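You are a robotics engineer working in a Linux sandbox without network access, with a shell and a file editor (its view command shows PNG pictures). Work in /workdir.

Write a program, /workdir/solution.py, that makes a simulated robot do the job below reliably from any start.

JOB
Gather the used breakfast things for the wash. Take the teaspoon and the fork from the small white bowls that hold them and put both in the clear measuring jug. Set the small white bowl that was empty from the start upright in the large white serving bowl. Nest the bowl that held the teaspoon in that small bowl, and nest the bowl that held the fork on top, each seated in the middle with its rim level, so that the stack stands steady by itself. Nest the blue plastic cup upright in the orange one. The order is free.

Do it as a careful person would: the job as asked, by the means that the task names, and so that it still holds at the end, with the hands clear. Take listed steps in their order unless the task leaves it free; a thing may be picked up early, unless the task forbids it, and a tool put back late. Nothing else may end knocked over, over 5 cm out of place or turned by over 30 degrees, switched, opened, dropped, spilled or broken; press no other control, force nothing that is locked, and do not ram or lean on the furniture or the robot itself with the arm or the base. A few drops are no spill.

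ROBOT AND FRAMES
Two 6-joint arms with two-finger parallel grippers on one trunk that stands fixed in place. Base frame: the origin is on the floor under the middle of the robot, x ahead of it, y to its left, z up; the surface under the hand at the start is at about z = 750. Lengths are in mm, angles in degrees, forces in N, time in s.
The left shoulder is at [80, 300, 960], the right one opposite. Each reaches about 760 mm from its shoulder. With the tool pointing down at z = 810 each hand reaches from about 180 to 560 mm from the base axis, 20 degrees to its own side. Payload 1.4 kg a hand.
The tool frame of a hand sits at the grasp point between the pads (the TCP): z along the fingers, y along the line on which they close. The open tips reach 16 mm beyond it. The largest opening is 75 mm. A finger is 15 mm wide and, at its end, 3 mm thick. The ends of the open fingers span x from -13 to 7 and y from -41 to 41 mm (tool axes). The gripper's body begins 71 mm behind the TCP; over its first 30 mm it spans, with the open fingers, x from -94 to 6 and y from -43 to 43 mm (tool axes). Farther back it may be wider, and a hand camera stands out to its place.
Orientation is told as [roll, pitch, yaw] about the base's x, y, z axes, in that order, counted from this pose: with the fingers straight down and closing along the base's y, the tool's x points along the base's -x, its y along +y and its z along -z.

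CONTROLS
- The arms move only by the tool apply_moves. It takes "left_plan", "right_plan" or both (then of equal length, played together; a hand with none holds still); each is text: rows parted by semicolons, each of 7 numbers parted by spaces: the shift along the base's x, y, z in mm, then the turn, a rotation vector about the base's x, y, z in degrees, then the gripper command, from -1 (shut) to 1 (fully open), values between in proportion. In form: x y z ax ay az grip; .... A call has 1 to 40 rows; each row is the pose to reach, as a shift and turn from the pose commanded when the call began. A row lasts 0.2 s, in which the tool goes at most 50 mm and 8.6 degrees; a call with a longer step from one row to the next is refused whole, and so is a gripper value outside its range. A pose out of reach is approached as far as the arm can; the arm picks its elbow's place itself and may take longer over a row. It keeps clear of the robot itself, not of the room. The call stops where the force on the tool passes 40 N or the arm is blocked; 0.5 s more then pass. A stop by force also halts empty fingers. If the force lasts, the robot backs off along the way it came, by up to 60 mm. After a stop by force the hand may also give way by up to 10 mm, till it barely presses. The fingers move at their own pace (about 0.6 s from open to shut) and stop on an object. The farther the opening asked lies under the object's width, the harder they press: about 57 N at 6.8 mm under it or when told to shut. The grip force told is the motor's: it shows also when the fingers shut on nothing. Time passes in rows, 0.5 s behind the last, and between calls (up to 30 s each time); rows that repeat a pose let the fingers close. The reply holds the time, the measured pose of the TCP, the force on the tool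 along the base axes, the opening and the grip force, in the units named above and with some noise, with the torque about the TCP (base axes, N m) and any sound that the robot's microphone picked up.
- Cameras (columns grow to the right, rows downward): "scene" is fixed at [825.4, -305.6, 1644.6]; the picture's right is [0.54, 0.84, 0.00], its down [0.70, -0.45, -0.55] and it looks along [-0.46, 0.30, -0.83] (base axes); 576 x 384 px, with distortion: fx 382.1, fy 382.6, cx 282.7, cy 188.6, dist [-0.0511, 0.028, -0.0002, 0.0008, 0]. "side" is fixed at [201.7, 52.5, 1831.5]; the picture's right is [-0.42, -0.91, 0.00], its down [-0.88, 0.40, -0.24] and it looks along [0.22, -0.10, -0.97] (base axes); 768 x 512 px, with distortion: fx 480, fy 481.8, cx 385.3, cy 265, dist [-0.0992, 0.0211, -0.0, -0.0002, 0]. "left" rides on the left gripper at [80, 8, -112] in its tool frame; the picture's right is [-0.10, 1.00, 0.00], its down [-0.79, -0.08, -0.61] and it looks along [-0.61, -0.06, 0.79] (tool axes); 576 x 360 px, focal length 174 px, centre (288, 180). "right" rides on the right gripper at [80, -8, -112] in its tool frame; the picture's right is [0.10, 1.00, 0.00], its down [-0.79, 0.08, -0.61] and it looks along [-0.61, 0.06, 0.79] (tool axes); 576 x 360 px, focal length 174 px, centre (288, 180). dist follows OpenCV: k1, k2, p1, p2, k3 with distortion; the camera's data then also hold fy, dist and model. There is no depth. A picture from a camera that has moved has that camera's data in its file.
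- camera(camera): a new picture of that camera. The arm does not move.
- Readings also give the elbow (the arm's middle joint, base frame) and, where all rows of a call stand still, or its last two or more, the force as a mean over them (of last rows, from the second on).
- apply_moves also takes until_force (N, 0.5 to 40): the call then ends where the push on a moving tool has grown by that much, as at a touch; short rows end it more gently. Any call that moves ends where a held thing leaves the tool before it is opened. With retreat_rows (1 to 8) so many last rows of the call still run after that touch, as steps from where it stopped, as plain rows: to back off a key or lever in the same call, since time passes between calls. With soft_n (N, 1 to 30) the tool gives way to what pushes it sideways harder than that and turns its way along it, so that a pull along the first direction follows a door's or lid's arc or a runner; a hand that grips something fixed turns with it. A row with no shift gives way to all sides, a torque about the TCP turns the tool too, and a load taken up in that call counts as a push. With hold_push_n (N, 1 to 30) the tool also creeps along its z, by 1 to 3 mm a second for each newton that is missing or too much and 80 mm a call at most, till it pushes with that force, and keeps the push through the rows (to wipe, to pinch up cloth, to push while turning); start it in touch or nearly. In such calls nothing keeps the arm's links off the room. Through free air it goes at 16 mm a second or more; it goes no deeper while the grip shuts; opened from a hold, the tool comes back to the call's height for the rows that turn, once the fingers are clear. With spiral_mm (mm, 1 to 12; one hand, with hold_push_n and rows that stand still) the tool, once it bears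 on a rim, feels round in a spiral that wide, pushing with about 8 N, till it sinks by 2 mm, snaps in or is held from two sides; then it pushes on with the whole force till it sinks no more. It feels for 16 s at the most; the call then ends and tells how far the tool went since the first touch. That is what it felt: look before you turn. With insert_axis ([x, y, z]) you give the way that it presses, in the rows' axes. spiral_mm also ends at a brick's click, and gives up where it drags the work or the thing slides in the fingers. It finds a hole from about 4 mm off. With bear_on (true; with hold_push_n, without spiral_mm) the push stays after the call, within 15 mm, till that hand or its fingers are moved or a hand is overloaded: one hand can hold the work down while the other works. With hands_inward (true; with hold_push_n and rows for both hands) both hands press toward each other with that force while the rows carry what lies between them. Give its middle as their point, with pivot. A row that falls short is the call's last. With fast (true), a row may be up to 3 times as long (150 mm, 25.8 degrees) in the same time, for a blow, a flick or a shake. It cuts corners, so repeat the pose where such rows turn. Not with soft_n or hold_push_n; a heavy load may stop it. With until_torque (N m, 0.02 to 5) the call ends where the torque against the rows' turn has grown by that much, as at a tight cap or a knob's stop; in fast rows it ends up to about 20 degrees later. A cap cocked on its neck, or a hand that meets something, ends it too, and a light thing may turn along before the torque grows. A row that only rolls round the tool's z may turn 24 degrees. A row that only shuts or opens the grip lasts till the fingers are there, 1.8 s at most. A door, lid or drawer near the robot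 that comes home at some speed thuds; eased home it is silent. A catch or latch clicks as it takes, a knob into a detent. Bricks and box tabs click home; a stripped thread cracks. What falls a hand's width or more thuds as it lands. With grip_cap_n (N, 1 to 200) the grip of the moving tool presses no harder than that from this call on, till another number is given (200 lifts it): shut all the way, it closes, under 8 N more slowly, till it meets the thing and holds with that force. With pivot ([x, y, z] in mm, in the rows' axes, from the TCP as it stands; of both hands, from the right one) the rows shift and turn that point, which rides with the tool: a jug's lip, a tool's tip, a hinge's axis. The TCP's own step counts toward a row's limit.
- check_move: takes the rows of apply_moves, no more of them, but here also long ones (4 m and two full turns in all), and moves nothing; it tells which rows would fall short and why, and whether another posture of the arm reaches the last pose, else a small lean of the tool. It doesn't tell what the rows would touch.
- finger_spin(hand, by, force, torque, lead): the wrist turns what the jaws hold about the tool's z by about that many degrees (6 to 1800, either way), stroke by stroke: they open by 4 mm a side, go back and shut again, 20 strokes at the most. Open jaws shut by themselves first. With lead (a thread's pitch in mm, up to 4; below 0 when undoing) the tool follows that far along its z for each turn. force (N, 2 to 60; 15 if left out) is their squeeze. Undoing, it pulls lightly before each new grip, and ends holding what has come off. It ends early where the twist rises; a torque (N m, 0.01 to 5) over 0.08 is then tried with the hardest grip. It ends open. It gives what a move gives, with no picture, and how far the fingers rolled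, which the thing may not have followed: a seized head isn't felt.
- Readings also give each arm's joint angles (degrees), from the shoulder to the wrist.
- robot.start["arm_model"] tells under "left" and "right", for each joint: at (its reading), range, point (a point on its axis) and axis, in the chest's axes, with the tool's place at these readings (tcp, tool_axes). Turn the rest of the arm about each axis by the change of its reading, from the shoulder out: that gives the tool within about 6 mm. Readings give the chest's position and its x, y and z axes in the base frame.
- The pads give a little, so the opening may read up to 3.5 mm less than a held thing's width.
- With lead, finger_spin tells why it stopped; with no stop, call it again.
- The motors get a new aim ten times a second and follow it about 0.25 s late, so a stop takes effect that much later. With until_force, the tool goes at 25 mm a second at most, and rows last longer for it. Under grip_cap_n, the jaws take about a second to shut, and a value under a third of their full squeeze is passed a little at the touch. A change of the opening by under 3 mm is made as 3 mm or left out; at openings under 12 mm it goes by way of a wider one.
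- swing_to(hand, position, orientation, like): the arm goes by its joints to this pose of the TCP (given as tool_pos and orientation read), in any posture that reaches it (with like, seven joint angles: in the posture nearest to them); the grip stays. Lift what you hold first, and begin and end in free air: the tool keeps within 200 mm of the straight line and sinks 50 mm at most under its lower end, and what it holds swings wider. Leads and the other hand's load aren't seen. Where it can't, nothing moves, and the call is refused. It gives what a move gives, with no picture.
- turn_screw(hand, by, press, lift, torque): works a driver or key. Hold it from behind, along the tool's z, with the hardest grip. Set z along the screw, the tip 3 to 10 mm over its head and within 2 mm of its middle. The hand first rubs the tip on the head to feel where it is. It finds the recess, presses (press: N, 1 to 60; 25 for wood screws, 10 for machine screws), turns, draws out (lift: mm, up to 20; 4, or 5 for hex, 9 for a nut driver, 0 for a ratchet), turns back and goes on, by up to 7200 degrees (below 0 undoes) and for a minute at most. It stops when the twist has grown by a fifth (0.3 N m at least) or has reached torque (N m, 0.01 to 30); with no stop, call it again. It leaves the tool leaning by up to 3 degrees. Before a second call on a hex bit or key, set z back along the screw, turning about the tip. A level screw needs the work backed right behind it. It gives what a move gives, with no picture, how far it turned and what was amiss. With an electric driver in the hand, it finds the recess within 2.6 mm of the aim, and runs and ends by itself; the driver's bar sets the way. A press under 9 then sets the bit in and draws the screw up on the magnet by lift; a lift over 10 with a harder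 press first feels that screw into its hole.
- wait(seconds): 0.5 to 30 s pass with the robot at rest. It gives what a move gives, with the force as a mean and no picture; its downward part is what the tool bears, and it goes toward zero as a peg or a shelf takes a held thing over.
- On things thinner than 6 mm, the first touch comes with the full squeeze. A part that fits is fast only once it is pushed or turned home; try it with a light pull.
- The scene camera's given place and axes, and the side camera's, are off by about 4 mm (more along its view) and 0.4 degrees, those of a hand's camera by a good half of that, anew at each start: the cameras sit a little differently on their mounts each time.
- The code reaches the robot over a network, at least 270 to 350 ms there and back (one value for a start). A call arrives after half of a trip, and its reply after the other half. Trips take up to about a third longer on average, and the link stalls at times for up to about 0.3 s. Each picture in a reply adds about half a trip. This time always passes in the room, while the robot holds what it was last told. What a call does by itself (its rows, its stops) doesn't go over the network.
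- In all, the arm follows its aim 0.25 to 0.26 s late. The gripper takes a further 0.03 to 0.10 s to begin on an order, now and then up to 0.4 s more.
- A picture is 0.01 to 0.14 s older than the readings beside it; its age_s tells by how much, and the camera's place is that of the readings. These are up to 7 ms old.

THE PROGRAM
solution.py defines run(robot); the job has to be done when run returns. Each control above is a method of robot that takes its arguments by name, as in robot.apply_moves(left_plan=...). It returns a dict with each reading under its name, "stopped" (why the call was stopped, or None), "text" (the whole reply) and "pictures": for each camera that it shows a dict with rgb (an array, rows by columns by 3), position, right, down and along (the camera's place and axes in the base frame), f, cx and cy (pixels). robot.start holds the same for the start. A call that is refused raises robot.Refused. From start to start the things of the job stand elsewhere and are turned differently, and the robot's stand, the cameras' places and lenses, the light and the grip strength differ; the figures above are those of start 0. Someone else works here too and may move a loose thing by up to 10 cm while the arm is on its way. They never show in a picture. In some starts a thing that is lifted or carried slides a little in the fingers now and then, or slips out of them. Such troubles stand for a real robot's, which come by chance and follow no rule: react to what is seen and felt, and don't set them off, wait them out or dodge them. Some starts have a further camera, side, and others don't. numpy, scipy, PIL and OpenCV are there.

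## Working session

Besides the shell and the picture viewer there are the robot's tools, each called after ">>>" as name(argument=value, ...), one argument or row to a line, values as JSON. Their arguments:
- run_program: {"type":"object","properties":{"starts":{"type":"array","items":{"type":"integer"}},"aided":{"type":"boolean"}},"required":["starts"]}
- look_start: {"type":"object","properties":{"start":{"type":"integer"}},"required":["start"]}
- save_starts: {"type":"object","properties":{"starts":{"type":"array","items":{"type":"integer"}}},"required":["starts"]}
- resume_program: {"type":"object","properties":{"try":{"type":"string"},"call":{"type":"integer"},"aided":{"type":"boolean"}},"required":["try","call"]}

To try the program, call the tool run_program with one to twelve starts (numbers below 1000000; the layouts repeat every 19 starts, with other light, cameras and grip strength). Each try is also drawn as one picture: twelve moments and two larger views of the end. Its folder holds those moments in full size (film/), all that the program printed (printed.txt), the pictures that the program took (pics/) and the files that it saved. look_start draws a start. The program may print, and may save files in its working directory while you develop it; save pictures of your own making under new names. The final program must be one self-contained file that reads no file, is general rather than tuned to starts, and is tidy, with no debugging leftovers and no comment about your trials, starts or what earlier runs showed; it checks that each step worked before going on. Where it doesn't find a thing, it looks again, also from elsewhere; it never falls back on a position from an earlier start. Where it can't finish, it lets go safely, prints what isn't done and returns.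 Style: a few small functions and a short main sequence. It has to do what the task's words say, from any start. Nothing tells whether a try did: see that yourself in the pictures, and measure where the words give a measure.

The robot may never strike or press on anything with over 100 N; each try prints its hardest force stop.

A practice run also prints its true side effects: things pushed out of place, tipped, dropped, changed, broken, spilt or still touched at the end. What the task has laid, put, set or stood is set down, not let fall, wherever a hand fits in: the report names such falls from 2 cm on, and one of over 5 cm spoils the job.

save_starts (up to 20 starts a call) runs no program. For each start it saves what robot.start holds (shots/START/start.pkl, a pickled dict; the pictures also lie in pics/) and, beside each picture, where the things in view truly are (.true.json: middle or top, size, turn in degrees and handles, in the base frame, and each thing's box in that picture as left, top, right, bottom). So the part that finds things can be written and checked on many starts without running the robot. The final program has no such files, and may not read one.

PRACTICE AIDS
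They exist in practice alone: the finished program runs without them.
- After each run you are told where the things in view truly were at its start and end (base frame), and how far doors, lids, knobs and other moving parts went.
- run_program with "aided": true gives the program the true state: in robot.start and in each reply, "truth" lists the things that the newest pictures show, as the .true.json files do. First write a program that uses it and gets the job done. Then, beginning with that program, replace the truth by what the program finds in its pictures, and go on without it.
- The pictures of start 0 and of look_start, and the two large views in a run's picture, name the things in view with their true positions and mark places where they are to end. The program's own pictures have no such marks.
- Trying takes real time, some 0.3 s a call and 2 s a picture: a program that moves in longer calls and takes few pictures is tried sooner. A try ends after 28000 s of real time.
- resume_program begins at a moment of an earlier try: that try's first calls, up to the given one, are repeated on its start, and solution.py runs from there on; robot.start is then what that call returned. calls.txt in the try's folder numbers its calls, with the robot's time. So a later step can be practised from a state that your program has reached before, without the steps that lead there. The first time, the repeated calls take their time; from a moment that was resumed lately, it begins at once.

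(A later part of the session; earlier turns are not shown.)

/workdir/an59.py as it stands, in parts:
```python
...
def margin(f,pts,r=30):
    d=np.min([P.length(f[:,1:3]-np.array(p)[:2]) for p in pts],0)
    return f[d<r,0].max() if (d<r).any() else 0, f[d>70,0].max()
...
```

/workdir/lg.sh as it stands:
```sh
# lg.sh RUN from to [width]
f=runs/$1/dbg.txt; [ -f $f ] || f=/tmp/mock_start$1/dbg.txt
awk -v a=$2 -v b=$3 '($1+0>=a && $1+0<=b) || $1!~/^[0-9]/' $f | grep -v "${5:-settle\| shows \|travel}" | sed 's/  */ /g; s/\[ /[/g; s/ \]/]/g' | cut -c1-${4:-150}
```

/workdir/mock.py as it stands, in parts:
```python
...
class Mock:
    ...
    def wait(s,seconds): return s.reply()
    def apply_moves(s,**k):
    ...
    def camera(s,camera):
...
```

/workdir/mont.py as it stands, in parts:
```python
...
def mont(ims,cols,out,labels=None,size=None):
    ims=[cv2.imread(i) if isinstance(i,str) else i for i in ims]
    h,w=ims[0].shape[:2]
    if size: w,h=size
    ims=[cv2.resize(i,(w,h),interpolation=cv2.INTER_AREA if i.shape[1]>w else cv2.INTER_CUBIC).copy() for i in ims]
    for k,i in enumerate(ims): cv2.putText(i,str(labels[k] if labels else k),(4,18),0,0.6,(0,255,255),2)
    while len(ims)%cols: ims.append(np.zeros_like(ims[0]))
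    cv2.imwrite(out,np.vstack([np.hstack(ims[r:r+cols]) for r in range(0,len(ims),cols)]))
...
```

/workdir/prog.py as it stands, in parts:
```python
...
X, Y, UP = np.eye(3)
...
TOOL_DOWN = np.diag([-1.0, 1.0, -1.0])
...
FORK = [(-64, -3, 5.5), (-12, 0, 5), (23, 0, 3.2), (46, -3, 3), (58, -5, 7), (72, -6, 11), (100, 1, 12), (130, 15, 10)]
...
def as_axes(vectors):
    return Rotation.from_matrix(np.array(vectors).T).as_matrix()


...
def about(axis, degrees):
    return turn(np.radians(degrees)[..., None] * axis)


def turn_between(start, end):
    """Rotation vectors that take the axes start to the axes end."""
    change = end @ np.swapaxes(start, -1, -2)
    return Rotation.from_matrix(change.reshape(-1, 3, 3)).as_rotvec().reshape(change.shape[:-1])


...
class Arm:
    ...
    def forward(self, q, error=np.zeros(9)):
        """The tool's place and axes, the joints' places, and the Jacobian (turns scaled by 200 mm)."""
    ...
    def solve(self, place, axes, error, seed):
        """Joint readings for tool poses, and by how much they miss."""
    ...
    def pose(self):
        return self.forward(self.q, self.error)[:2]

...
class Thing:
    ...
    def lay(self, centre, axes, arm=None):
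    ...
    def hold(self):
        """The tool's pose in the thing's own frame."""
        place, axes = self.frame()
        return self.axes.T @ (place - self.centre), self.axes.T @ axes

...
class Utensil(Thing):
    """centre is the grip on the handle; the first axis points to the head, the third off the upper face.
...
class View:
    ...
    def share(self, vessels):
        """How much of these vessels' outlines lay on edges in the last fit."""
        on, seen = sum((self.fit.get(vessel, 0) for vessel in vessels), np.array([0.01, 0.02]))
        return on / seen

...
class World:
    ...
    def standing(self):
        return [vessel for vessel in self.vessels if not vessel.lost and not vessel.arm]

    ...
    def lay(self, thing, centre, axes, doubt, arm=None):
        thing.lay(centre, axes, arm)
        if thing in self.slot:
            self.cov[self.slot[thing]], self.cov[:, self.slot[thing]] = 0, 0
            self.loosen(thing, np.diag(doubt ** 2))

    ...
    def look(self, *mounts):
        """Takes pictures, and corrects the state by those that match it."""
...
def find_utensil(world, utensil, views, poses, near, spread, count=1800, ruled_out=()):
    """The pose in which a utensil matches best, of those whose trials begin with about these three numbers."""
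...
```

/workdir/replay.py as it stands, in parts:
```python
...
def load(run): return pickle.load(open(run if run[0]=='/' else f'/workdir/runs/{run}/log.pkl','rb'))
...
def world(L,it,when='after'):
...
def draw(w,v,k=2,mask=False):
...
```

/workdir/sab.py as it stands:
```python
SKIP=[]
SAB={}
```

```bash
cd /workdir/runs/037_start108; ls pics | grep png | sed -n 1,110p | tr '\n' ' '; cat /workdir/mont.py; ls film
```

```text
000_left.png 000_right.png 000_scene.png 000_side.png 001_scene.png 002_side.png 008_scene.png 009_side.png 010_scene.png 011_side.png 012_left.png 013_right.png 014_scene.png 015_side.png 016_left.png 017_right.png 021_right.png 025_right.png 029_right.png 036_left.png 039_left.png 046_right.png 049_right.png 053_right.png 057_right.png 061_scene.png 062_side.png 063_left.png 064_right.png 068_right.png 071_right.png 075_right.png 078_right.png 091_scene.png 092_side.png 093_left.png 094_right.png 097_right.png 101_right.png 105_right.png 108_right.png 112_right.png 115_right.png 118_right.png 122_right.png 125_right.png 136_scene.png 137_side.png 138_left.png 139_right.png 142_scene.png 143_side.png 144_left.png 145_right.png 149_left.png 155_scene.png 156_side.png 157_left.png 158_right.png 161_right.png 162_scene.png 163_side.png 166_right.png 167_scene.png 168_side.png 171_right.png 172_scene.png 173_side.png 176_right.png 177_scene.png 178_side.png 181_right.png 182_scene.png 183_side.png 190_scene.png 191_side.png 192_left.png 193_right.png 196_left.png 202_scene.png 203_side.png 204_left.png 205_right.png 208_right.png 209_scene.png 210_side.png 213_right.png 214_scene.png 215_side.png 218_right.png 219_scene.png 220_side.png 223_right.png 224_scene.png 225_side.png 228_right.png 229_scene.png 230_side.png 237_scene.png 238_side.png 239_left.png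 240_right.png 243_left.png 249_scene.png 250_side.png 251_left.png 252_right.png 255_scene.png 256_side.png 257_left.png import sys,cv2,numpy as np
def mont(ims,cols,out,labels=None,size=None):
    ims=[cv2.imread(i) if isinstance(i,str) else i for i in ims]
    h,w=ims[0].shape[:2]
    if size: w,h=size
    ims=[cv2.resize(i,(w,h),interpolation=cv2.INTER_AREA if i.shape[1]>w else cv2.INTER_CUBIC).copy() for i in ims]
    for k,i in enumerate(ims): cv2.putText(i,str(labels[k] if labels else k),(4,18),0,0.6,(0,255,255),2)
    while len(ims)%cols: ims.append(np.zeros_like(ims[0]))
    cv2.imwrite(out,np.vstack([np.hstack(ims[r:r+cols]) for r in range(0,len(ims),cols)]))
if __name__=='__main__':
    import os
    fs=sys.argv[3:]; mont(fs,int(sys.argv[2]),sys.argv[1],[os.path.basename(f)[:-4] for f in fs])
00_0s.png
01_242s.png
02_489s.png
03_699s.png
04_792s.png
05_857s.png
06_907s.png
07_1047s.png
08_1244s.png
09_1337s.png
10_1353s.png
11_1375s.png
```

```bash
cd /workdir/runs/037_start108/pics; python3 - <<'EOF'
import sys; sys.path.insert(0,'/workdir')
from mont import mont
fs='068_right 071_right 075_right 078_right 091_scene 097_right 101_right 105_right 112_right 118_right 125_right 136_scene'.split()
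mont([f+'.png' for f in fs],3,'/tmp/m.png',fs,(560,350))
EOF
```

```text
(no output)
```

View /tmp/m.png

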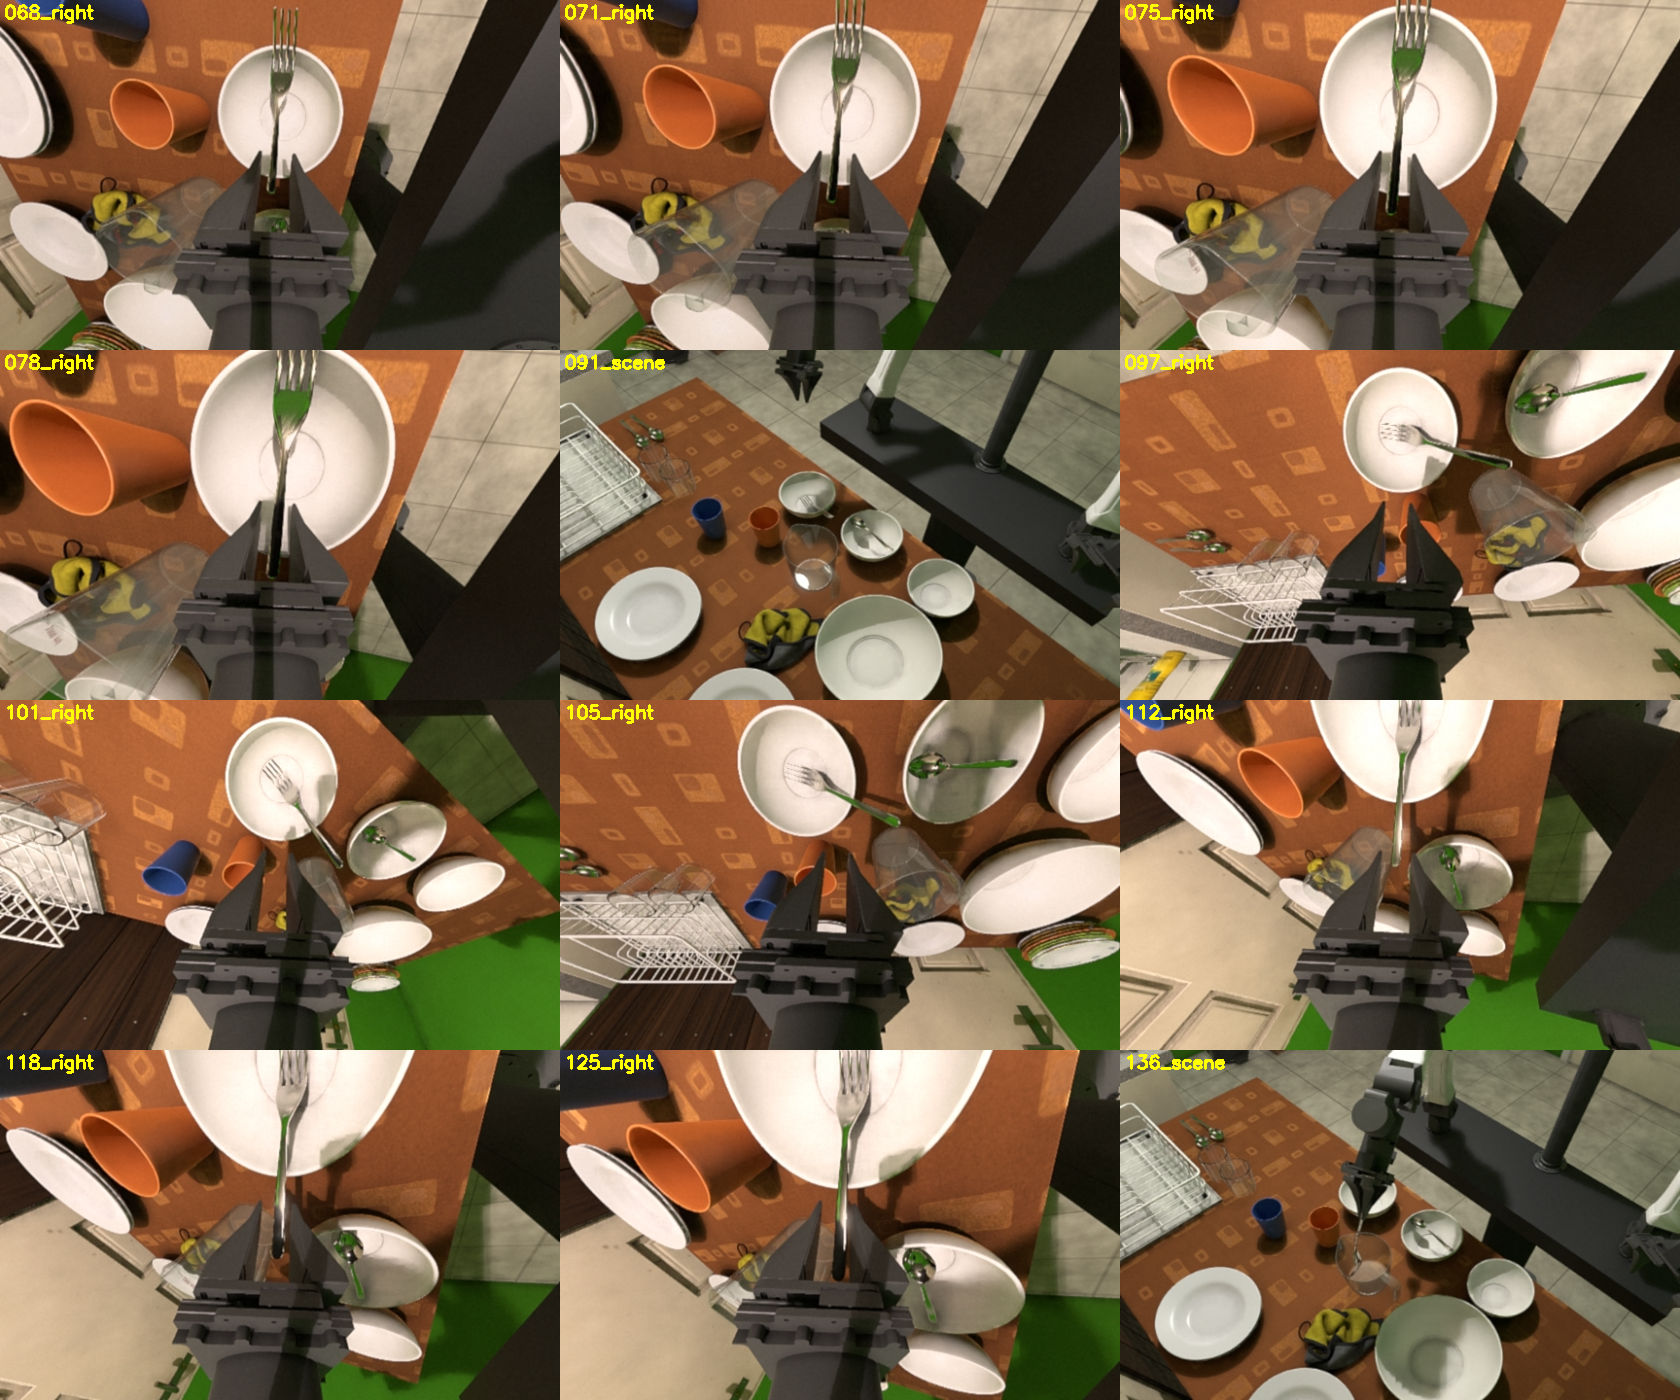

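```bash
cd /workdir/runs/037_start108/pics; python3 - <<'EOF'
import sys,cv2; sys.path.insert(0,'/workdir')
from mont import mont
fs='139_right 145_right 158_right 161_right 166_right 171_right 176_right 181_right 193_right'.split()
ims=[cv2.imread(f+'.png') for f in fs]
gs='136_scene 142_scene 155_scene 162_scene 172_scene 182_scene 190_scene 202_scene 237_scene'.split()
ims+=[cv2.imread(f+'.png')[60:270,110:446] for f in gs]
mont(ims,3,'/tmp/m.png',fs+gs,(500,312))
EOF
sed -n 66,76p ../calls.txt
```

```text
66 162.7 s apply_moves
67 164.5 s apply_moves
68 165.5 s apply_moves
69 167.5 s apply_moves
70 169.2 s apply_moves
71 170.2 s apply_moves
72 171.3 s apply_moves
73 172.3 s apply_moves
74 176.3 s apply_moves
75 177.3 s apply_moves
76 177.6 s camera
```

View /tmp/m.png

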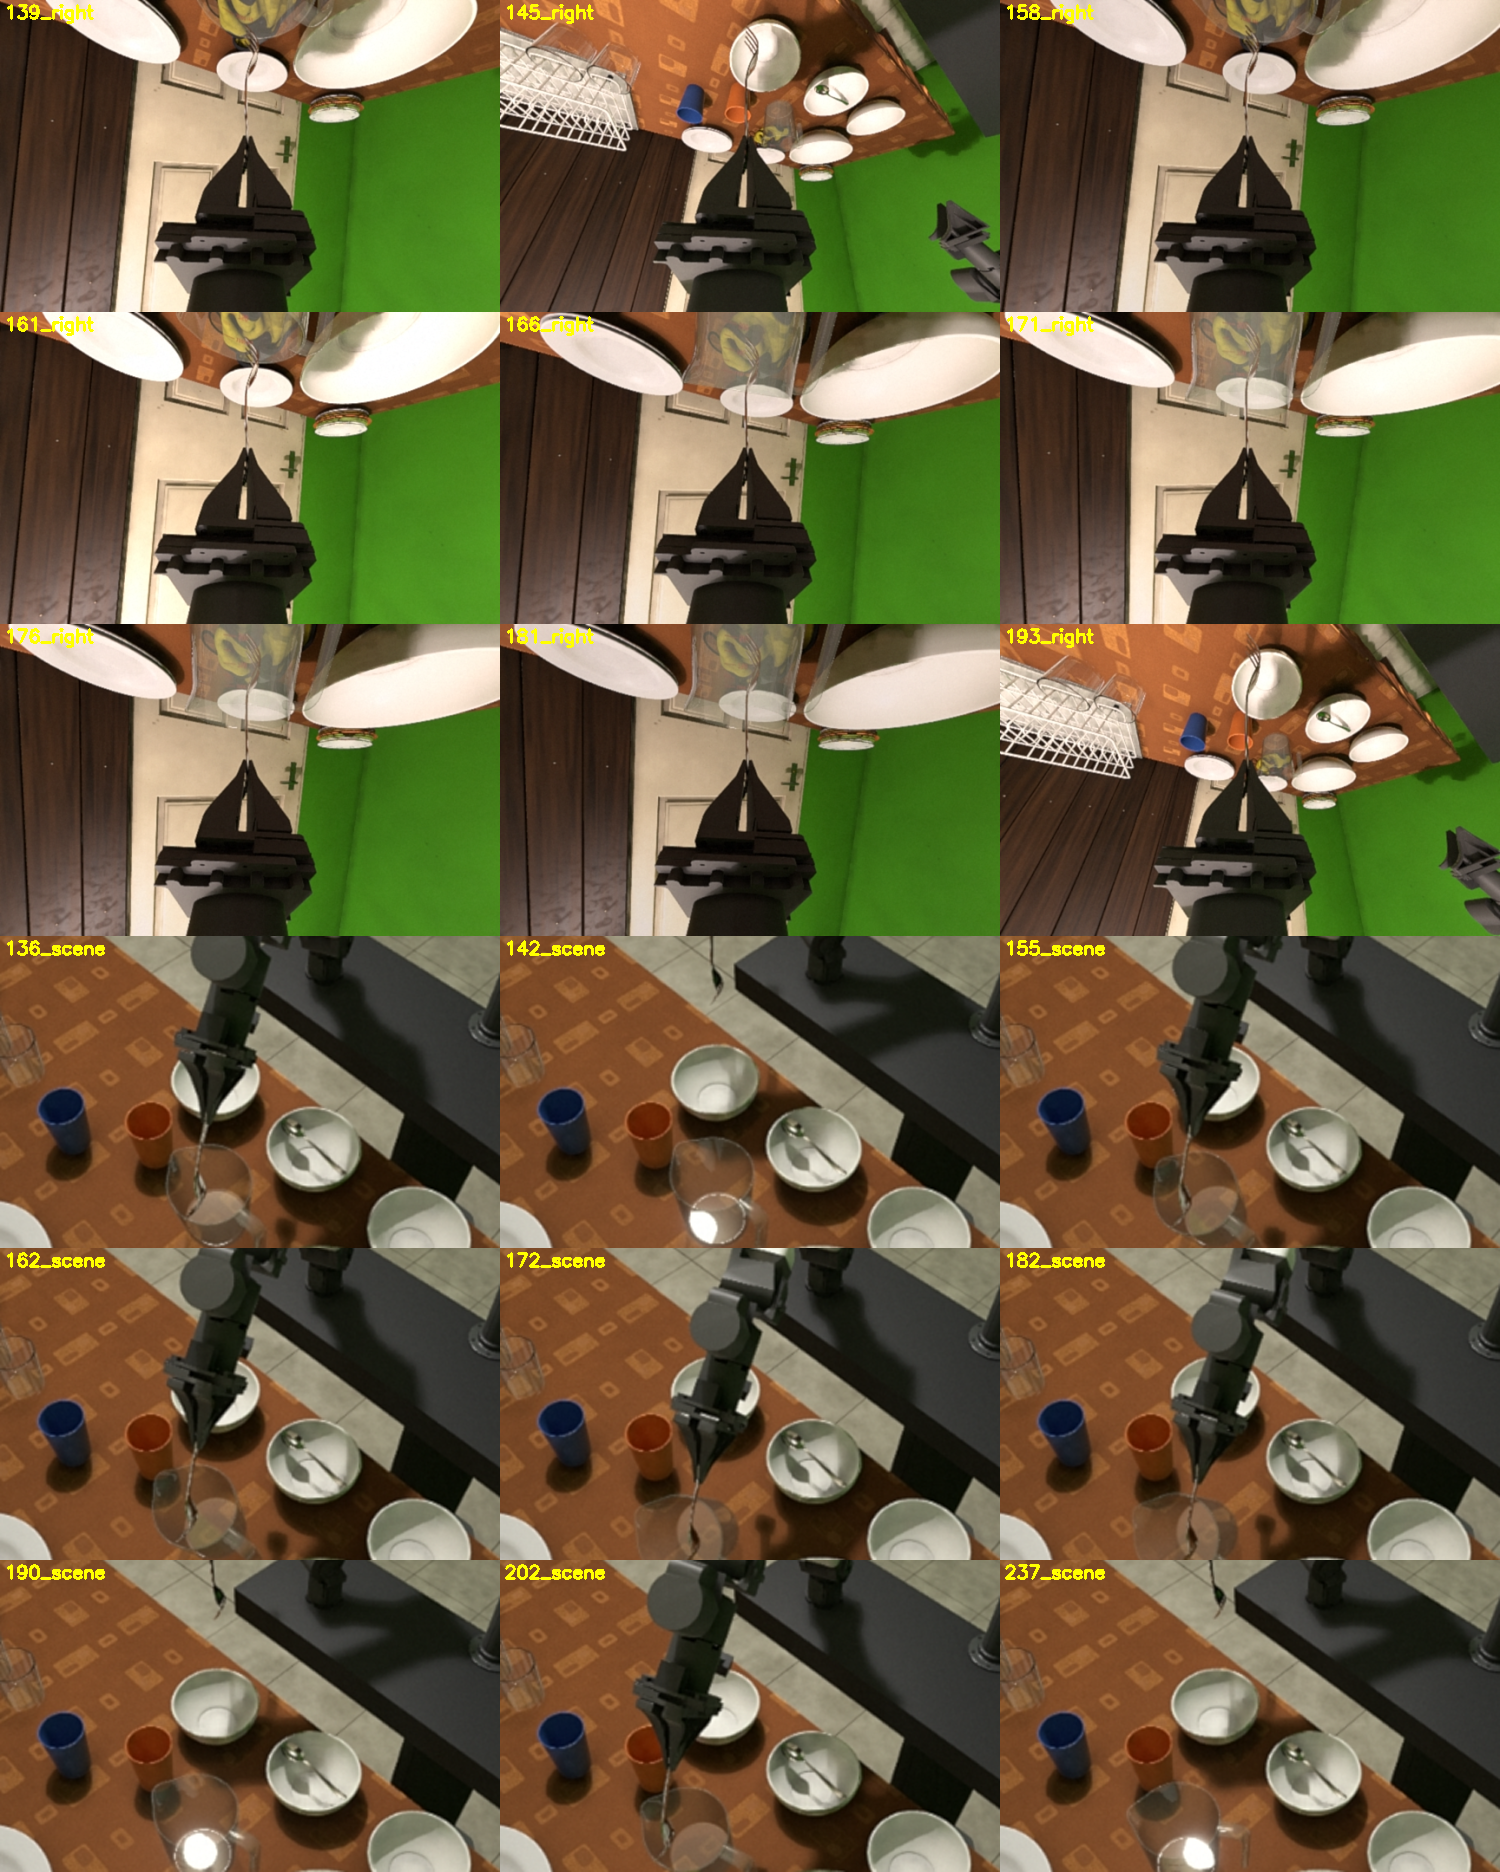

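```bash
cd /workdir; python3 build.py dev; printf 'SKIP=[]\nSAB={}\nONLY={108:["fork"]}\n' > sab.py
```

```text
(no output)
```

>>> run_program(
  starts=[108],
  aided=true,
)

```text
start 108: the program ran to its end; ended at 219 s after 125 calls; force stops 0; side effects: none; picture: runs/038_start108/film.png
truly, at the start (base frame, mm): teaspoon middle [330.0, -71.0, 814.0], turned -90.0 degrees; measuring jug middle [494.0, -94.0, 822.0], turned 80.0 degrees; fork middle [350.0, -280.0, 828.0], turned -90.0 degrees; cereal bowl middle [330.0, 140.0, 784.0], turned -90.0 degrees; serving bowl middle [550.0, 150.0, 800.0], turned -90.0 degrees; cereal bowl middle [330.0, -70.0, 784.0], turned -90.0 degrees; cereal bowl top [330.0, 140.0, 758.0], turned -90.0 degrees; cereal bowl middle [350.0, -280.0, 784.0], turned -90.0 degrees; bowl top [330.0, -70.0, 758.0], turned -90.0 degrees; plastic cup middle [581.0, -390.0, 800.0], turned -116.0 degrees; plastic beaker top [498.0, -270.0, 754.0], turned 40.0 degrees; plastic cup middle [498.0, -270.0, 800.0], turned 40.0 degrees; tumbler middle [560.0, -575.0, 796.0], turned -90.0 degrees; hanging loop middle [704.0, -104.0, 753.0]; microfibre cloth middle [665.0, -36.0, 768.0], its own corners [[556.0, -4.0, 755.0], [665.0, -40.0, 753.0], [713.0, -77.0, 753.0], [667.0, -40.0, 791.0]], 31% lying open; tumbler middle [572.0, -668.0, 796.0], turned -90.0 degrees
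truly, at the end (base frame, mm): teaspoon middle [330.0, -71.0, 814.0], turned -90.0 degrees; measuring jug middle [494.0, -94.0, 822.0], turned 80.0 degrees; fork middle [505.0, -107.0, 836.0], turned -157.0 degrees; cereal bowl middle [330.0, 140.0, 784.0], turned -90.0 degrees; serving bowl middle [550.0, 150.0, 800.0], turned -90.0 degrees; cereal bowl middle [330.0, -70.0, 784.0], turned -90.0 degrees; cereal bowl top [330.0, 140.0, 758.0], turned -90.0 degrees; cereal bowl middle [350.0, -280.0, 784.0], turned -90.0 degrees; bowl top [330.0, -70.0, 758.0], turned -90.0 degrees; plastic cup middle [581.0, -390.0, 800.0], turned -116.0 degrees; plastic beaker top [498.0, -270.0, 754.0], turned 40.0 degrees; plastic cup middle [498.0, -270.0, 800.0], turned 40.0 degrees
calls 125 BAD 0 stops 0 |
```

```bash
cd /workdir; ./lg.sh 038_start108 50 100 170; python3 - <<'EOF'
import pickle
L=pickle.load(open('/workdir/runs/038_start108/log.pkl','rb'))
for c,k,r in L['moves']:
    if 60<c<76: print(c,r['right_opening'],r['right_grasp_force'],r['right_tool_pos'],r['right_orientation'])
EOF
```

```text
53 look sc 0.77 si 0.87 le 0.81 ri 0.86
53 state fork [-139.6 -135.4 -79.2] [0. -1.5]
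53 grip right 15.3 [-1.4 0. 4.8] 16.0
56 look ri [336.8 -248.9 896.9] d [-0.1 -2.3 1.3] o 26.0 0.90
56 track fork 0.56 0.57 [351. -244.7 816.1] [0.1 1.8 0.4] -2.3
58 to 45 [-1.3 -0.4 -0.2]
59 look ri [340.7 -243.4 864.9] d [-0.3 0.5 -0.2] o 26.0 0.87
59 track fork 0.55 0.59 [351.1 -240. 813.9] [0.2 4.6 -2.2] 0.51
61 to 18 [-2.3 -1.3 -0.9]
62 look ri [344.4 -241.3 835.] d [-0.4 -1.3 -0.4] o 26.0 0.84
62 track fork 0.56 0.59 [351. -240. 813.] [-0.1 -0. -1.] 1.33
64 to 0 [2.5 2.1 2.]
65 look ri [352.5 -236.7 819.1] d [-0.3 -0.2 -0.5] o 26.0 0.86
65 track fork 0.55 0.56 [350.7 -240.7 813.5] [-0.4 -0.7 0.6] 0.65
67 to 0 [1.2 -0.1 1.2]
68 look ri [350.8 -238.4 819.2] d [-0.3 1. -0.3] o 26.0 0.82
68 track fork 0.54 0.54 [350.8 -240.4 813.5] [0.2 0.3 -0.1] 0.18
68 at [0.8 0.7 1.]
73 seat 395 9.1
76 T fork[497,-109,1010] y-158 t76 z912
79 look sc 0.77 si 0.85 le 0.83 ri 0.89
79 swing fork 0.34 1.41
82 T fork[497,-109,1003] y-161 t77 z905
84 look ri [510.3 -101.5 1037.3] d [0. 0.3 -0.1] o 8.8 0.88 sc 0.79 si 0.85
84 off 144.0 [-0.8 0.8 2.4] [-50.8 -22.5] 1.00
87 T fork[496,-112,950] y-162 t77 z852
89 look ri [508.8 -104.7 984.] d [0. -0.5 0.4] o 8.8 0.70 sc 0.82 si 0.84
89 off 96.0 [-0.2 -1.4 -2.8] [-51. -22.] 1.00
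92 T fork[495,-112,904] y-159 t77 z806
93 T fork[494,-112,904] y-159 t77 z806
94 look ri [506.7 -102.1 938.5] d [0.6 -0.3 0.4] o 8.8 0.51 sc 0.81 si 0.86
94 off 48.0 [-0.2 2.2 -0.3] [-50.9 -22.4] 1.00
97 T fork[494,-115,877] y-162 t77 z779
99 look ri [505.9 -107.2 913.] d [-0.9 -0.3 1.6] o 8.8 0.51 sc 0.80 si 0.86
99 off 20.8 [0.2 -2.5 1.4] [-50.8 -22.4] 1.00
61 26.0 0.2 [344.5, -233.1, 836.9] [-11.1, 14.1, 88.5]
63 26.0 0.1 [352.8, -228.6, 821.3] [-11.7, 14.2, 87.9]
64 26.0 0.3 [352.8, -228.6, 821.3] [-11.7, 14.2, 87.9]
66 26.0 0.1 [351.5, -231.2, 822.0] [-11.7, 13.6, 88.5]
67 26.0 0.1 [351.5, -231.3, 821.9] [-11.6, 13.6, 88.5]
69 8.8 58.9 [351.5, -231.4, 821.9] [-11.7, 13.6, 88.4]
70 8.8 59.1 [351.6, -231.0, 866.8] [-11.3, 13.8, 88.7]
71 8.8 59.4 [351.7, -230.9, 866.8] [-11.3, 13.8, 88.7]
72 8.8 58.7 [351.8, -231.3, 908.3] [-11.3, 13.8, 88.6]
73 8.8 58.9 [351.9, -231.1, 908.3] [-11.3, 13.8, 88.6]
74 8.8 58.6 [510.7, -101.5, 1060.0] [-2.4, -62.0, 27.2]
75 8.8 58.6 [510.7, -101.6, 1059.9] [-2.4, -62.0, 27.2]
```

```bash
cd /workdir; cat > solution.py <<'EOF'
import numpy as np
def run(robot):
    s=robot.start
    print({k:s[k] for k in ('right_tool_pos','right_orientation','right_opening') if k in s})
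    def tr(tag):
        r=robot.camera(camera='right'); robot.camera(camera='scene')
        print(tag,[t for t in r['truth'] if t['name']=='fork'])
    tr('before')
    r=robot.apply_moves(right_plan='0 0 0 0 0 0 -1; 0 0 0 0 0 0 -1'); print(r['right_opening'],r['right_grasp_force'])
    tr('shut')
    r=robot.apply_moves(right_plan='; '.join(f'0 0 {z} 0 0 0 -1' for z in (12,24,36,48,60,72,84))); print(r['right_opening'],r['right_tool_pos'],r['right_orientation'])
    tr('lifted')
EOF
```

```text
(no output)
```

>>> resume_program(
  try="037_start108",
  call=108,
  aided=true,
)

```text
start 108: the program ran to its end; ended at 277 s after 8 calls; force stops 0; side effects: fork is still touched; picture: runs/039_start108/film.png
truly, at the start (base frame, mm): teaspoon middle [330.0, -71.0, 814.0], turned -90.0 degrees; measuring jug middle [494.0, -94.0, 822.0], turned 80.0 degrees; fork middle [350.0, -280.0, 828.0], turned -90.0 degrees; cereal bowl middle [330.0, 140.0, 784.0], turned -90.0 degrees; serving bowl middle [550.0, 150.0, 800.0], turned -90.0 degrees; cereal bowl middle [330.0, -70.0, 784.0], turned -90.0 degrees; cereal bowl top [330.0, 140.0, 758.0], turned -90.0 degrees; cereal bowl middle [350.0, -280.0, 784.0], turned -90.0 degrees; bowl top [330.0, -70.0, 758.0], turned -90.0 degrees; plastic cup middle [581.0, -390.0, 800.0], turned -116.0 degrees; plastic beaker top [498.0, -270.0, 754.0], turned 40.0 degrees; plastic cup middle [498.0, -270.0, 800.0], turned 40.0 degrees; tumbler middle [560.0, -575.0, 796.0], turned -90.0 degrees; hanging loop middle [704.0, -104.0, 753.0]; microfibre cloth middle [665.0, -36.0, 768.0], its own corners [[556.0, -4.0, 755.0], [665.0, -40.0, 753.0], [713.0, -77.0, 753.0], [667.0, -40.0, 791.0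]], 31% lying open; tumbler middle [572.0, -668.0, 796.0], turned -90.0 degrees
truly, at the end (base frame, mm): teaspoon middle [330.0, -71.0, 814.0], turned -90.0 degrees; measuring jug middle [499.0, -92.0, 822.0], turned 80.0 degrees; fork middle [356.0, -231.0, 889.0], turned -108.0 degrees; cereal bowl middle [330.0, 140.0, 784.0], turned -90.0 degrees; serving bowl middle [550.0, 150.0, 800.0], turned -90.0 degrees; cereal bowl middle [330.0, -70.0, 784.0], turned -90.0 degrees; cereal bowl top [330.0, 140.0, 758.0], turned -90.0 degrees; cereal bowl middle [350.0, -280.0, 784.0], turned -90.0 degrees; bowl top [330.0, -70.0, 758.0], turned -90.0 degrees; plastic cup middle [581.0, -390.0, 800.0], turned -116.0 degrees; plastic beaker top [498.0, -270.0, 754.0], turned 40.0 degrees; plastic cup middle [498.0, -270.0, 800.0], turned 40.0 degrees; microfibre cloth middle [665.0, -36.0, 768.0], its own corners [[556.0, -4.0, 755.0], [665.0, -40.0, 753.0], [713.0, -77.0, 753.0], [667.0, -40.0, 791.0]], 31% lying open; hanging loop middle [704.0, -104.0, 753.0]; tumbler middle [560.0, -575.0, 796.0], turned -90.0 degrees
{'right_tool_pos': [375.1, -185.5, 823.1], 'right_orientation': [-17.9, -6.4, 63.4], 'right_opening': 26.0}
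before [{'name': 'fork', 'centre': [364.0, -231.0, 810.0], 'size': [195.0, 25.0, 22.0], 'yaw': -105.0, 'tilt': 37, 'foot_top_z': [743.0, 877.0], 'handles': [[370.0, -207.0, 823.0]]}]
7.0 59.1
shut [{'name': 'fork', 'centre': [362.0, -230.0, 810.0], 'size': [195.0, 25.0, 22.0], 'yaw': -106.0, 'tilt': 37, 'foot_top_z': [743.0, 878.0], 'handles': [[369.0, -206.0, 824.0]]}]
7.0 [372.3, -187.4, 902.5] [-17.1, -5.7, 63.8]
lifted [{'name': 'fork', 'centre': [356.0, -231.0, 889.0], 'size': [195.0, 25.0, 22.0], 'yaw': -108.0, 'tilt': 37, 'foot_top_z': [821.0, 956.0], 'handles': [[363.0, -208.0, 902.0]]}]
```

```bash
cd /workdir; sed -n 130,160p runs/037_start108/calls.txt | awk '{printf "%s:%s ",$1,substr($4,1,1)}'; cat > solution.py <<'EOF'
import numpy as np
def run(robot):
    s=robot.wait(seconds=0.5)
    print({k:s[k] for k in ('right_tool_pos','right_orientation','right_opening') if k in s})
    r=robot.camera(camera='scene')
    print([t for t in r['truth'] if t['name'] in('fork','measuring jug')])
EOF
```

```text
130:a 131:a 132:a 133:a 134:c 135:c 136:c 137:c 138:a 139:a 140:c 141:c 142:c 143:a 144:a 145:c 146:c 147:c 148:a 149:a 150:c 151:c 152:c 153:a 154:a 155:c 156:c 157:c 158:a 159:a 160:c 
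```

>>> resume_program(
  try="037_start108",
  call=138,
  aided=true,
)

```text
start 108: the program ran to its end; ended at 327 s after 2 calls; force stops 0; side effects: fork is still touched; picture: runs/040_start108/film.png
truly, at the start (base frame, mm): teaspoon middle [330.0, -71.0, 814.0], turned -90.0 degrees; measuring jug middle [494.0, -94.0, 822.0], turned 80.0 degrees; fork middle [350.0, -280.0, 828.0], turned -90.0 degrees; cereal bowl middle [330.0, 140.0, 784.0], turned -90.0 degrees; serving bowl middle [550.0, 150.0, 800.0], turned -90.0 degrees; cereal bowl middle [330.0, -70.0, 784.0], turned -90.0 degrees; cereal bowl top [330.0, 140.0, 758.0], turned -90.0 degrees; cereal bowl middle [350.0, -280.0, 784.0], turned -90.0 degrees; bowl top [330.0, -70.0, 758.0], turned -90.0 degrees; plastic cup middle [581.0, -390.0, 800.0], turned -116.0 degrees; plastic beaker top [498.0, -270.0, 754.0], turned 40.0 degrees; plastic cup middle [498.0, -270.0, 800.0], turned 40.0 degrees; tumbler middle [560.0, -575.0, 796.0], turned -90.0 degrees; hanging loop middle [704.0, -104.0, 753.0]; microfibre cloth middle [665.0, -36.0, 768.0], its own corners [[556.0, -4.0, 755.0], [665.0, -40.0, 753.0], [713.0, -77.0, 753.0], [667.0, -40.0, 791.0]], 31% lying open; tumbler middle [572.0, -668.0, 796.0], turned -90.0 degrees
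truly, at the end (base frame, mm): teaspoon middle [330.0, -71.0, 814.0], turned -90.0 degrees; measuring jug middle [499.0, -92.0, 822.0], turned 80.0 degrees; fork middle [507.0, -109.0, 1000.0], turned 171.0 degrees; cereal bowl middle [330.0, 140.0, 784.0], turned -90.0 degrees; serving bowl middle [550.0, 150.0, 800.0], turned -90.0 degrees; cereal bowl middle [330.0, -70.0, 784.0], turned -90.0 degrees; cereal bowl top [330.0, 140.0, 758.0], turned -90.0 degrees; cereal bowl middle [350.0, -280.0, 784.0], turned -90.0 degrees; bowl top [330.0, -70.0, 758.0], turned -90.0 degrees; plastic cup middle [581.0, -390.0, 800.0], turned -116.0 degrees; plastic beaker top [498.0, -270.0, 754.0], turned 40.0 degrees; plastic cup middle [498.0, -270.0, 800.0], turned 40.0 degrees; microfibre cloth middle [665.0, -36.0, 768.0], its own corners [[556.0, -4.0, 755.0], [665.0, -40.0, 753.0], [713.0, -77.0, 753.0], [667.0, -40.0, 791.0]], 31% lying open; hanging loop middle [704.0, -104.0, 753.0]; large soup plate middle [834.0, -276.0, 777.0], turned 40.0 degrees; large soup plate middle [840.0, 60.0, 769.0], turned 160.0 degrees
{'right_tool_pos': [522.6, -97.9, 1048.7], 'right_orientation': [0.0, -54.6, 24.1], 'right_opening': 6.8}
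[{'name': 'measuring jug', 'centre': [499.0, -92.0, 822.0], 'size': [173.0, 120.0, 145.0], 'yaw': 80.0, 'tilt': 0, 'foot_top_z': [750.0, 895.0], 'handles': [[512.0, -13.0, 830.0]]}, {'name': 'fork', 'centre': [507.0, -109.0, 1000.0], 'size': [195.0, 25.0, 22.0], 'yaw': 171.0, 'tilt': 88, 'foot_top_z': [901.0, 1098.0], 'handles': [[511.0, -106.0, 1027.0]]}]
```

```bash
cd /workdir/runs/037_start108/pics; python3 - <<'EOF'
import sys,cv2,json,numpy as np; sys.path.insert(0,'/workdir')
from mont import mont
np.set_printoptions(precision=1,suppress=True)
for f in '139 158 161 166 171 176 181 205 208 213 218 223 228'.split():
    j=json.load(open(f+'_right.json')); C=np.array([j['right'],j['down'],j['along']]).T
    T=np.array([[0.10,1,0],[-.79,.08,-.61],[-.61,.06,.79]]).T; A=C@np.linalg.inv(T); print(f,np.array(j['position'])-A@[80,-8,-112],A[:,2]*100)
gs='155_scene 162_scene 167_scene 172_scene'.split(); hs='156_side 163_side 168_side 173_side'.split()
ims=[cv2.imread(f+'.png')[110:290,170:330] for f in gs]
j=json.load(open('156_side.json')); p=np.array([500,-105,830.])-j['position']; u,v=[int(j['f']*(p@j[k])/(p@j['along'])+j[c]) for k,c in(('right','cx'),('down','cy'))]
ims+=[cv2.imread(f+'.png')[v-90:v+90,u-80:u+80] for f in hs]
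mont(ims,4,'/tmp/m.png',gs+hs,(400,450))
EOF
```

```text
139 [ 506.6  -97.3 1064.4] [ 74.2  34.6 -57.8]
158 [ 528.1  -98.2 1057.7] [ 74.   32.5 -59.2]
161 [ 519.8  -97.4 1049.2] [ 74.5  33.6 -58. ]
166 [ 521.2  -98.5 1002.2] [ 75.4  32.6 -57.4]
171 [529.1 -92.6 984.1] [ 78.7  35.9 -50.5]
176 [529.2 -92.6 982.2] [ 79.2  34.9 -50.5]
181 [529.3 -93.5 981.3] [ 79.4  34.  -50.8]
205 [ 557.9 -100.7 1063.6] [ 74.7  31.1 -59.1]
208 [ 552.7 -102.9 1047.2] [ 75.4  30.2 -58.6]
213 [ 556.  -101.7 1004.1] [ 75.8  31.3 -57.6]
218 [563.6 -96.1 985.5] [ 80.4  32.1 -50.5]
223 [564.2 -98.4 983.6] [ 80.   32.8 -50.6]
228 [563.8 -97.8 982.8] [ 80.2  32.  -50.8]
```

View /tmp/m.png

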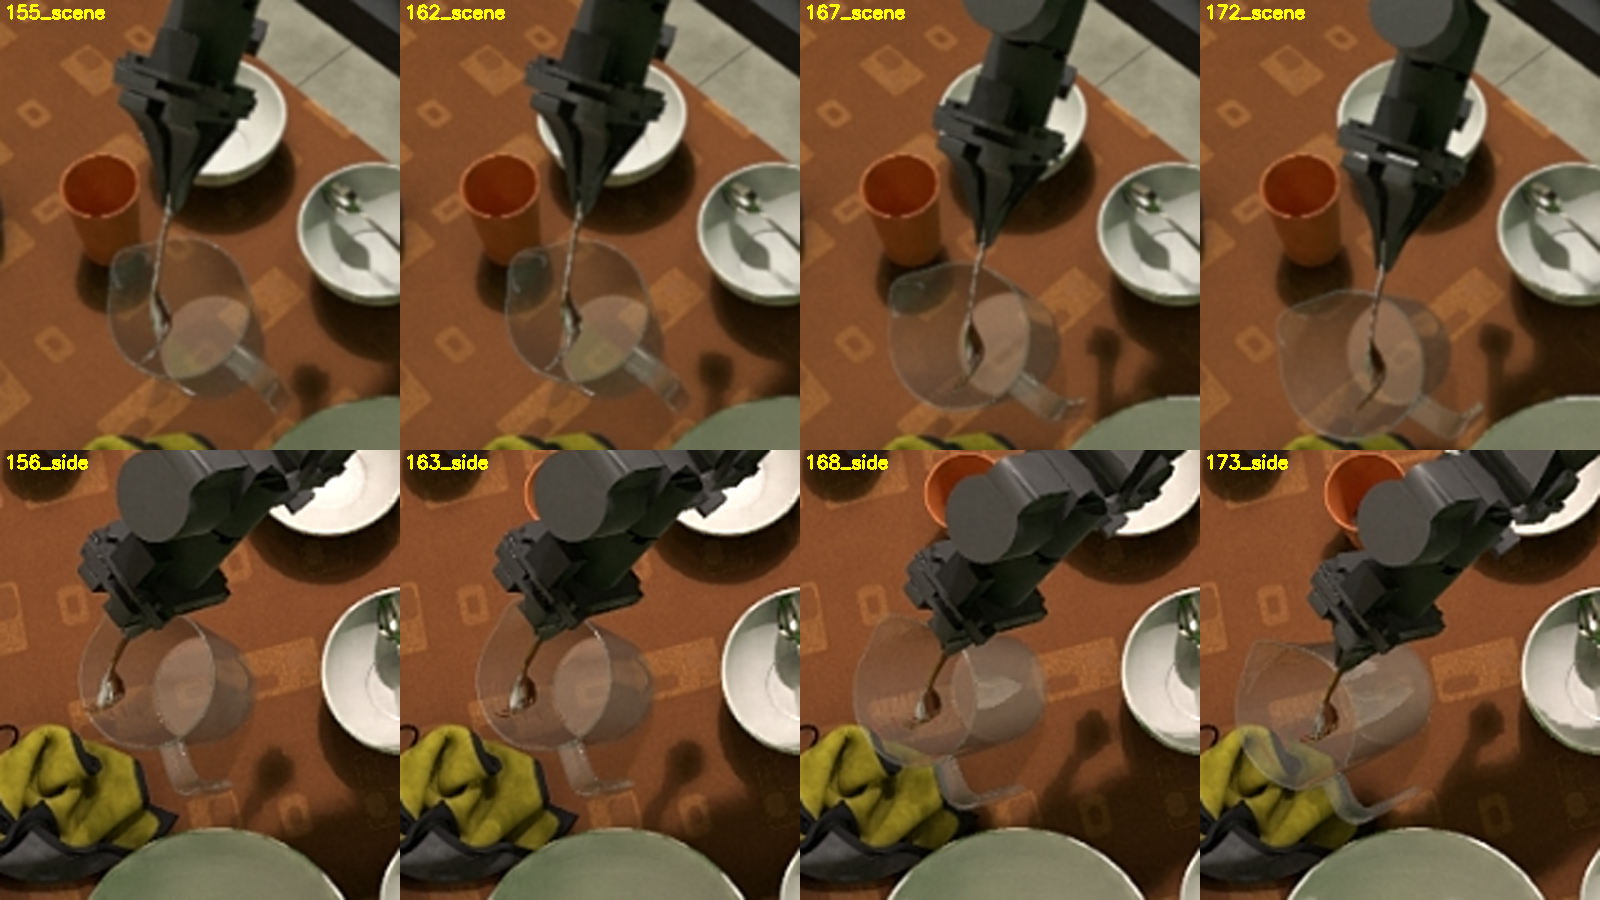

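```bash
cd /workdir/runs; ls 040_start108/pics 039_start108/pics | grep png; python3 - <<'EOF'
import sys,cv2,json,glob,numpy as np; sys.path.insert(0,'/workdir')
from mont import mont
a=sorted(glob.glob('040_start108/pics/*scene.png'))[-1]; b=sorted(glob.glob('039_start108/pics/*right.png'))
ims=[cv2.imread(f)[110:290,150:350] for f in (a,'037_start108/pics/162_scene.png')]+[cv2.imread(f)[:270,138:438] for f in (b[-3],b[-1],'037_start108/pics/145_right.png','037_start108/pics/125_right.png')]
mont(ims,3,'/tmp/m.png',['resumed','orig','res before','res lifted','orig 145','orig 125'],(500,450))
j=json.load(open('037_start108/pics/162_scene.json')); print({k:j[k] for k in('position','along')}); j=json.load(open('037_start108/pics/163_side.json')); print({k:j[k] for k in('position','along','right')})
EOF
```

```text
131_right.png
132_scene.png
134_right.png
135_scene.png
137_right.png
138_scene.png
167_scene.png
{'position': [794.1, 275.3, 1700.1], 'along': [-0.3972, -0.4108, -0.8206]}
{'position': [437.2, 231.6, 2189.1], 'along': [-0.0596, -0.2343, -0.9703], 'right': [-0.9691, 0.2465, 0.0]}
```

View /tmp/m.png

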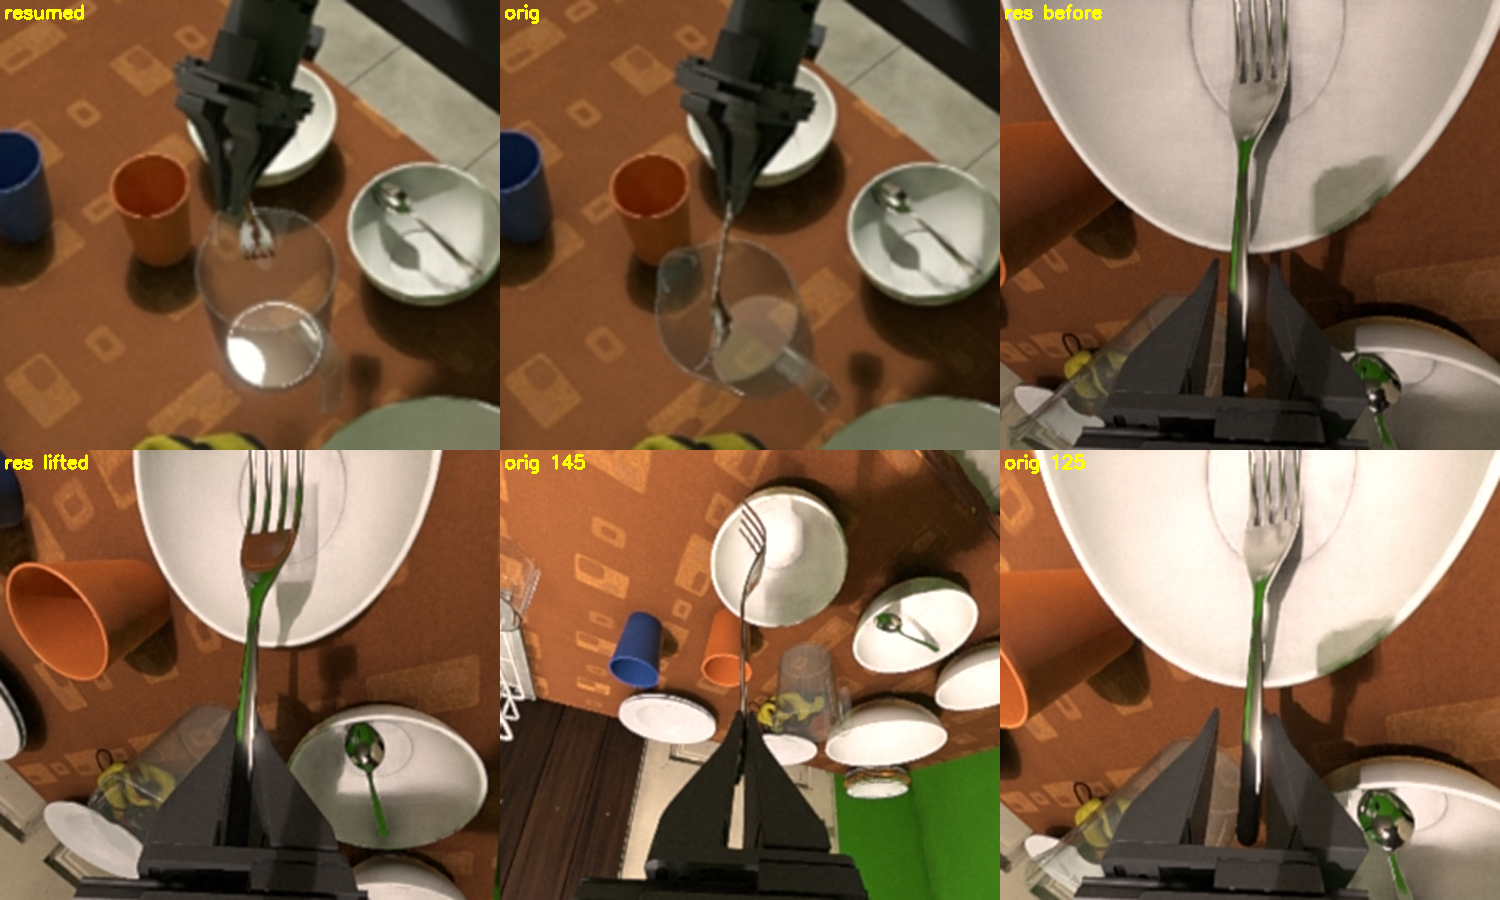

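```bash
cd /workdir; cat > an62.py <<'EOF'
# held fork in 037_start108 from the saved pictures
import replay as R, prog as P, numpy as np, json, cv2, sys
from prog import *
from mont import mont
D='runs/037_start108/pics/'
def pic(f):
    j=json.load(open(D+f+'.json')); j['rgb']=cv2.imread(D+f+'.png')[...,::-1].copy(); return j
L=R.load('038_start108')
def shape(u,roll):
    v=Utensil(u.name,FORK); M=about(X,float(roll))
    u.spine=v.spine@M.T; u.margin=v.margin@M.T; u.strokes=[s@M.T for s in v.strokes]
def setup(n,side):
    it=[i for i in L['items'] if i['call']==79][0]; w,views=R.world(L,it)
    for a in w.arms:
        v=[v for v in views if v.mount is a][0]; p,ax=a.forward(a.q)[:2]; mp,ma=ax.T@(v.given[0]-p),ax.T@v.given[1]
        j=pic(f'{n+2+(a.name=="right")}_{a.name}'); A=as_axes([j[k] for k in('right','down','along')])@ma.T
        a.q=a.solve(np.array(j['position'])-A@mp,A,np.zeros(9),a.q)[0]
    w.arms[1].opening=2
    w.robot.pics={c:pic(f'{n+i}_{c}') for i,c in enumerate(('scene','side','left','right'))}
    u=w.cutlery[1]; a=w.arms[1]; p,ax=a.pose(); H=about(Y,-32.)@about(UP,180.)@TOOL_DOWN; hold=(-5*H[:,2],H)
    u.lay(p-ax@H.T@hold[0],ax@H.T,a); w.jug.lost=True
    return w,u,w.look(*(w.stands if side else w.stands[:1]),*w.arms)
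ims=[];lab=[]
for n in (136,142,155,190,202):
  for side in (0,):
    w,u,views=setup(n,side); vs=views+2*[views[-1]]; out=[]; res=[]
    for roll in (0,90,-90):
        shape(u,roll); u.lost=True
        m=find_utensil(w,u,vs,dangling,[0,0,0],[15,15,70],3000); sw=np.degrees(turn_between(u.axes,m.axes)@u.arm.pose()[1][:,1])
        out.append(f'{roll}: {m.share:.2f} sw {sw:.0f} tip {m.centre+m.axes@u.spine[-1]}'); res.append((m,roll))
    print(n,side,[round(v.share(w.standing()),2) for v in views],*out)
    m,roll=max(res,key=lambda r:r[0].share); shape(u,roll); u.lay(m.centre,m.axes,u.arm)
    ims+=[R.draw(w,views[0])[:560,250:850],R.draw(w,views[-1])[:560,280:880]]; lab+=[n,n]
mont(ims[:8],4,'/tmp/m.png',lab,(400,373))
EOF
OMP_NUM_THREADS=1 python3 an62.py
```

```text
136 0 [0.82, 0.87, 0.94] 0: 0.16 sw 79 tip [ 381.9 -155.1 1049.9] 90: 0.30 sw -25 tip [550.6 -65.6 911.2] -90: 0.09 sw -56 tip [604.3 -72.7 979.1]
142 0 [0.86, 0.86, 0.93] 0: 0.20 sw -33 tip [ 273.7 -345.4  921.3] 90: 0.32 sw -27 tip [ 270.5 -334.5  918.3] -90: 0.21 sw -16 tip [ 262.7 -369.5  917.6]
155 0 [0.82, 0.88, 0.91] 0: 0.16 sw -40 tip [605.3 -67.  913. ] 90: 0.30 sw -24 tip [574.8 -68.8 906.9] -90: 0.11 sw -57 tip [628.6 -75.6 974.3]
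190 0 [0.86, 0.87, 0.93] 0: 0.20 sw -24 tip [ 248.6 -360.2  923.5] 90: 0.37 sw -21 tip [ 253.9 -344.2  916.4] -90: 0.17 sw -44 tip [ 309.3 -349.1  934.8]
202 0 [0.85, 0.89, 0.95] 0: 0.16 sw -40 tip [631.6 -71.6 922.1] 90: 0.36 sw -27 tip [607.3 -69.5 911.1] -90: 0.13 sw -48 tip [651.1 -83.6 951.2]
```

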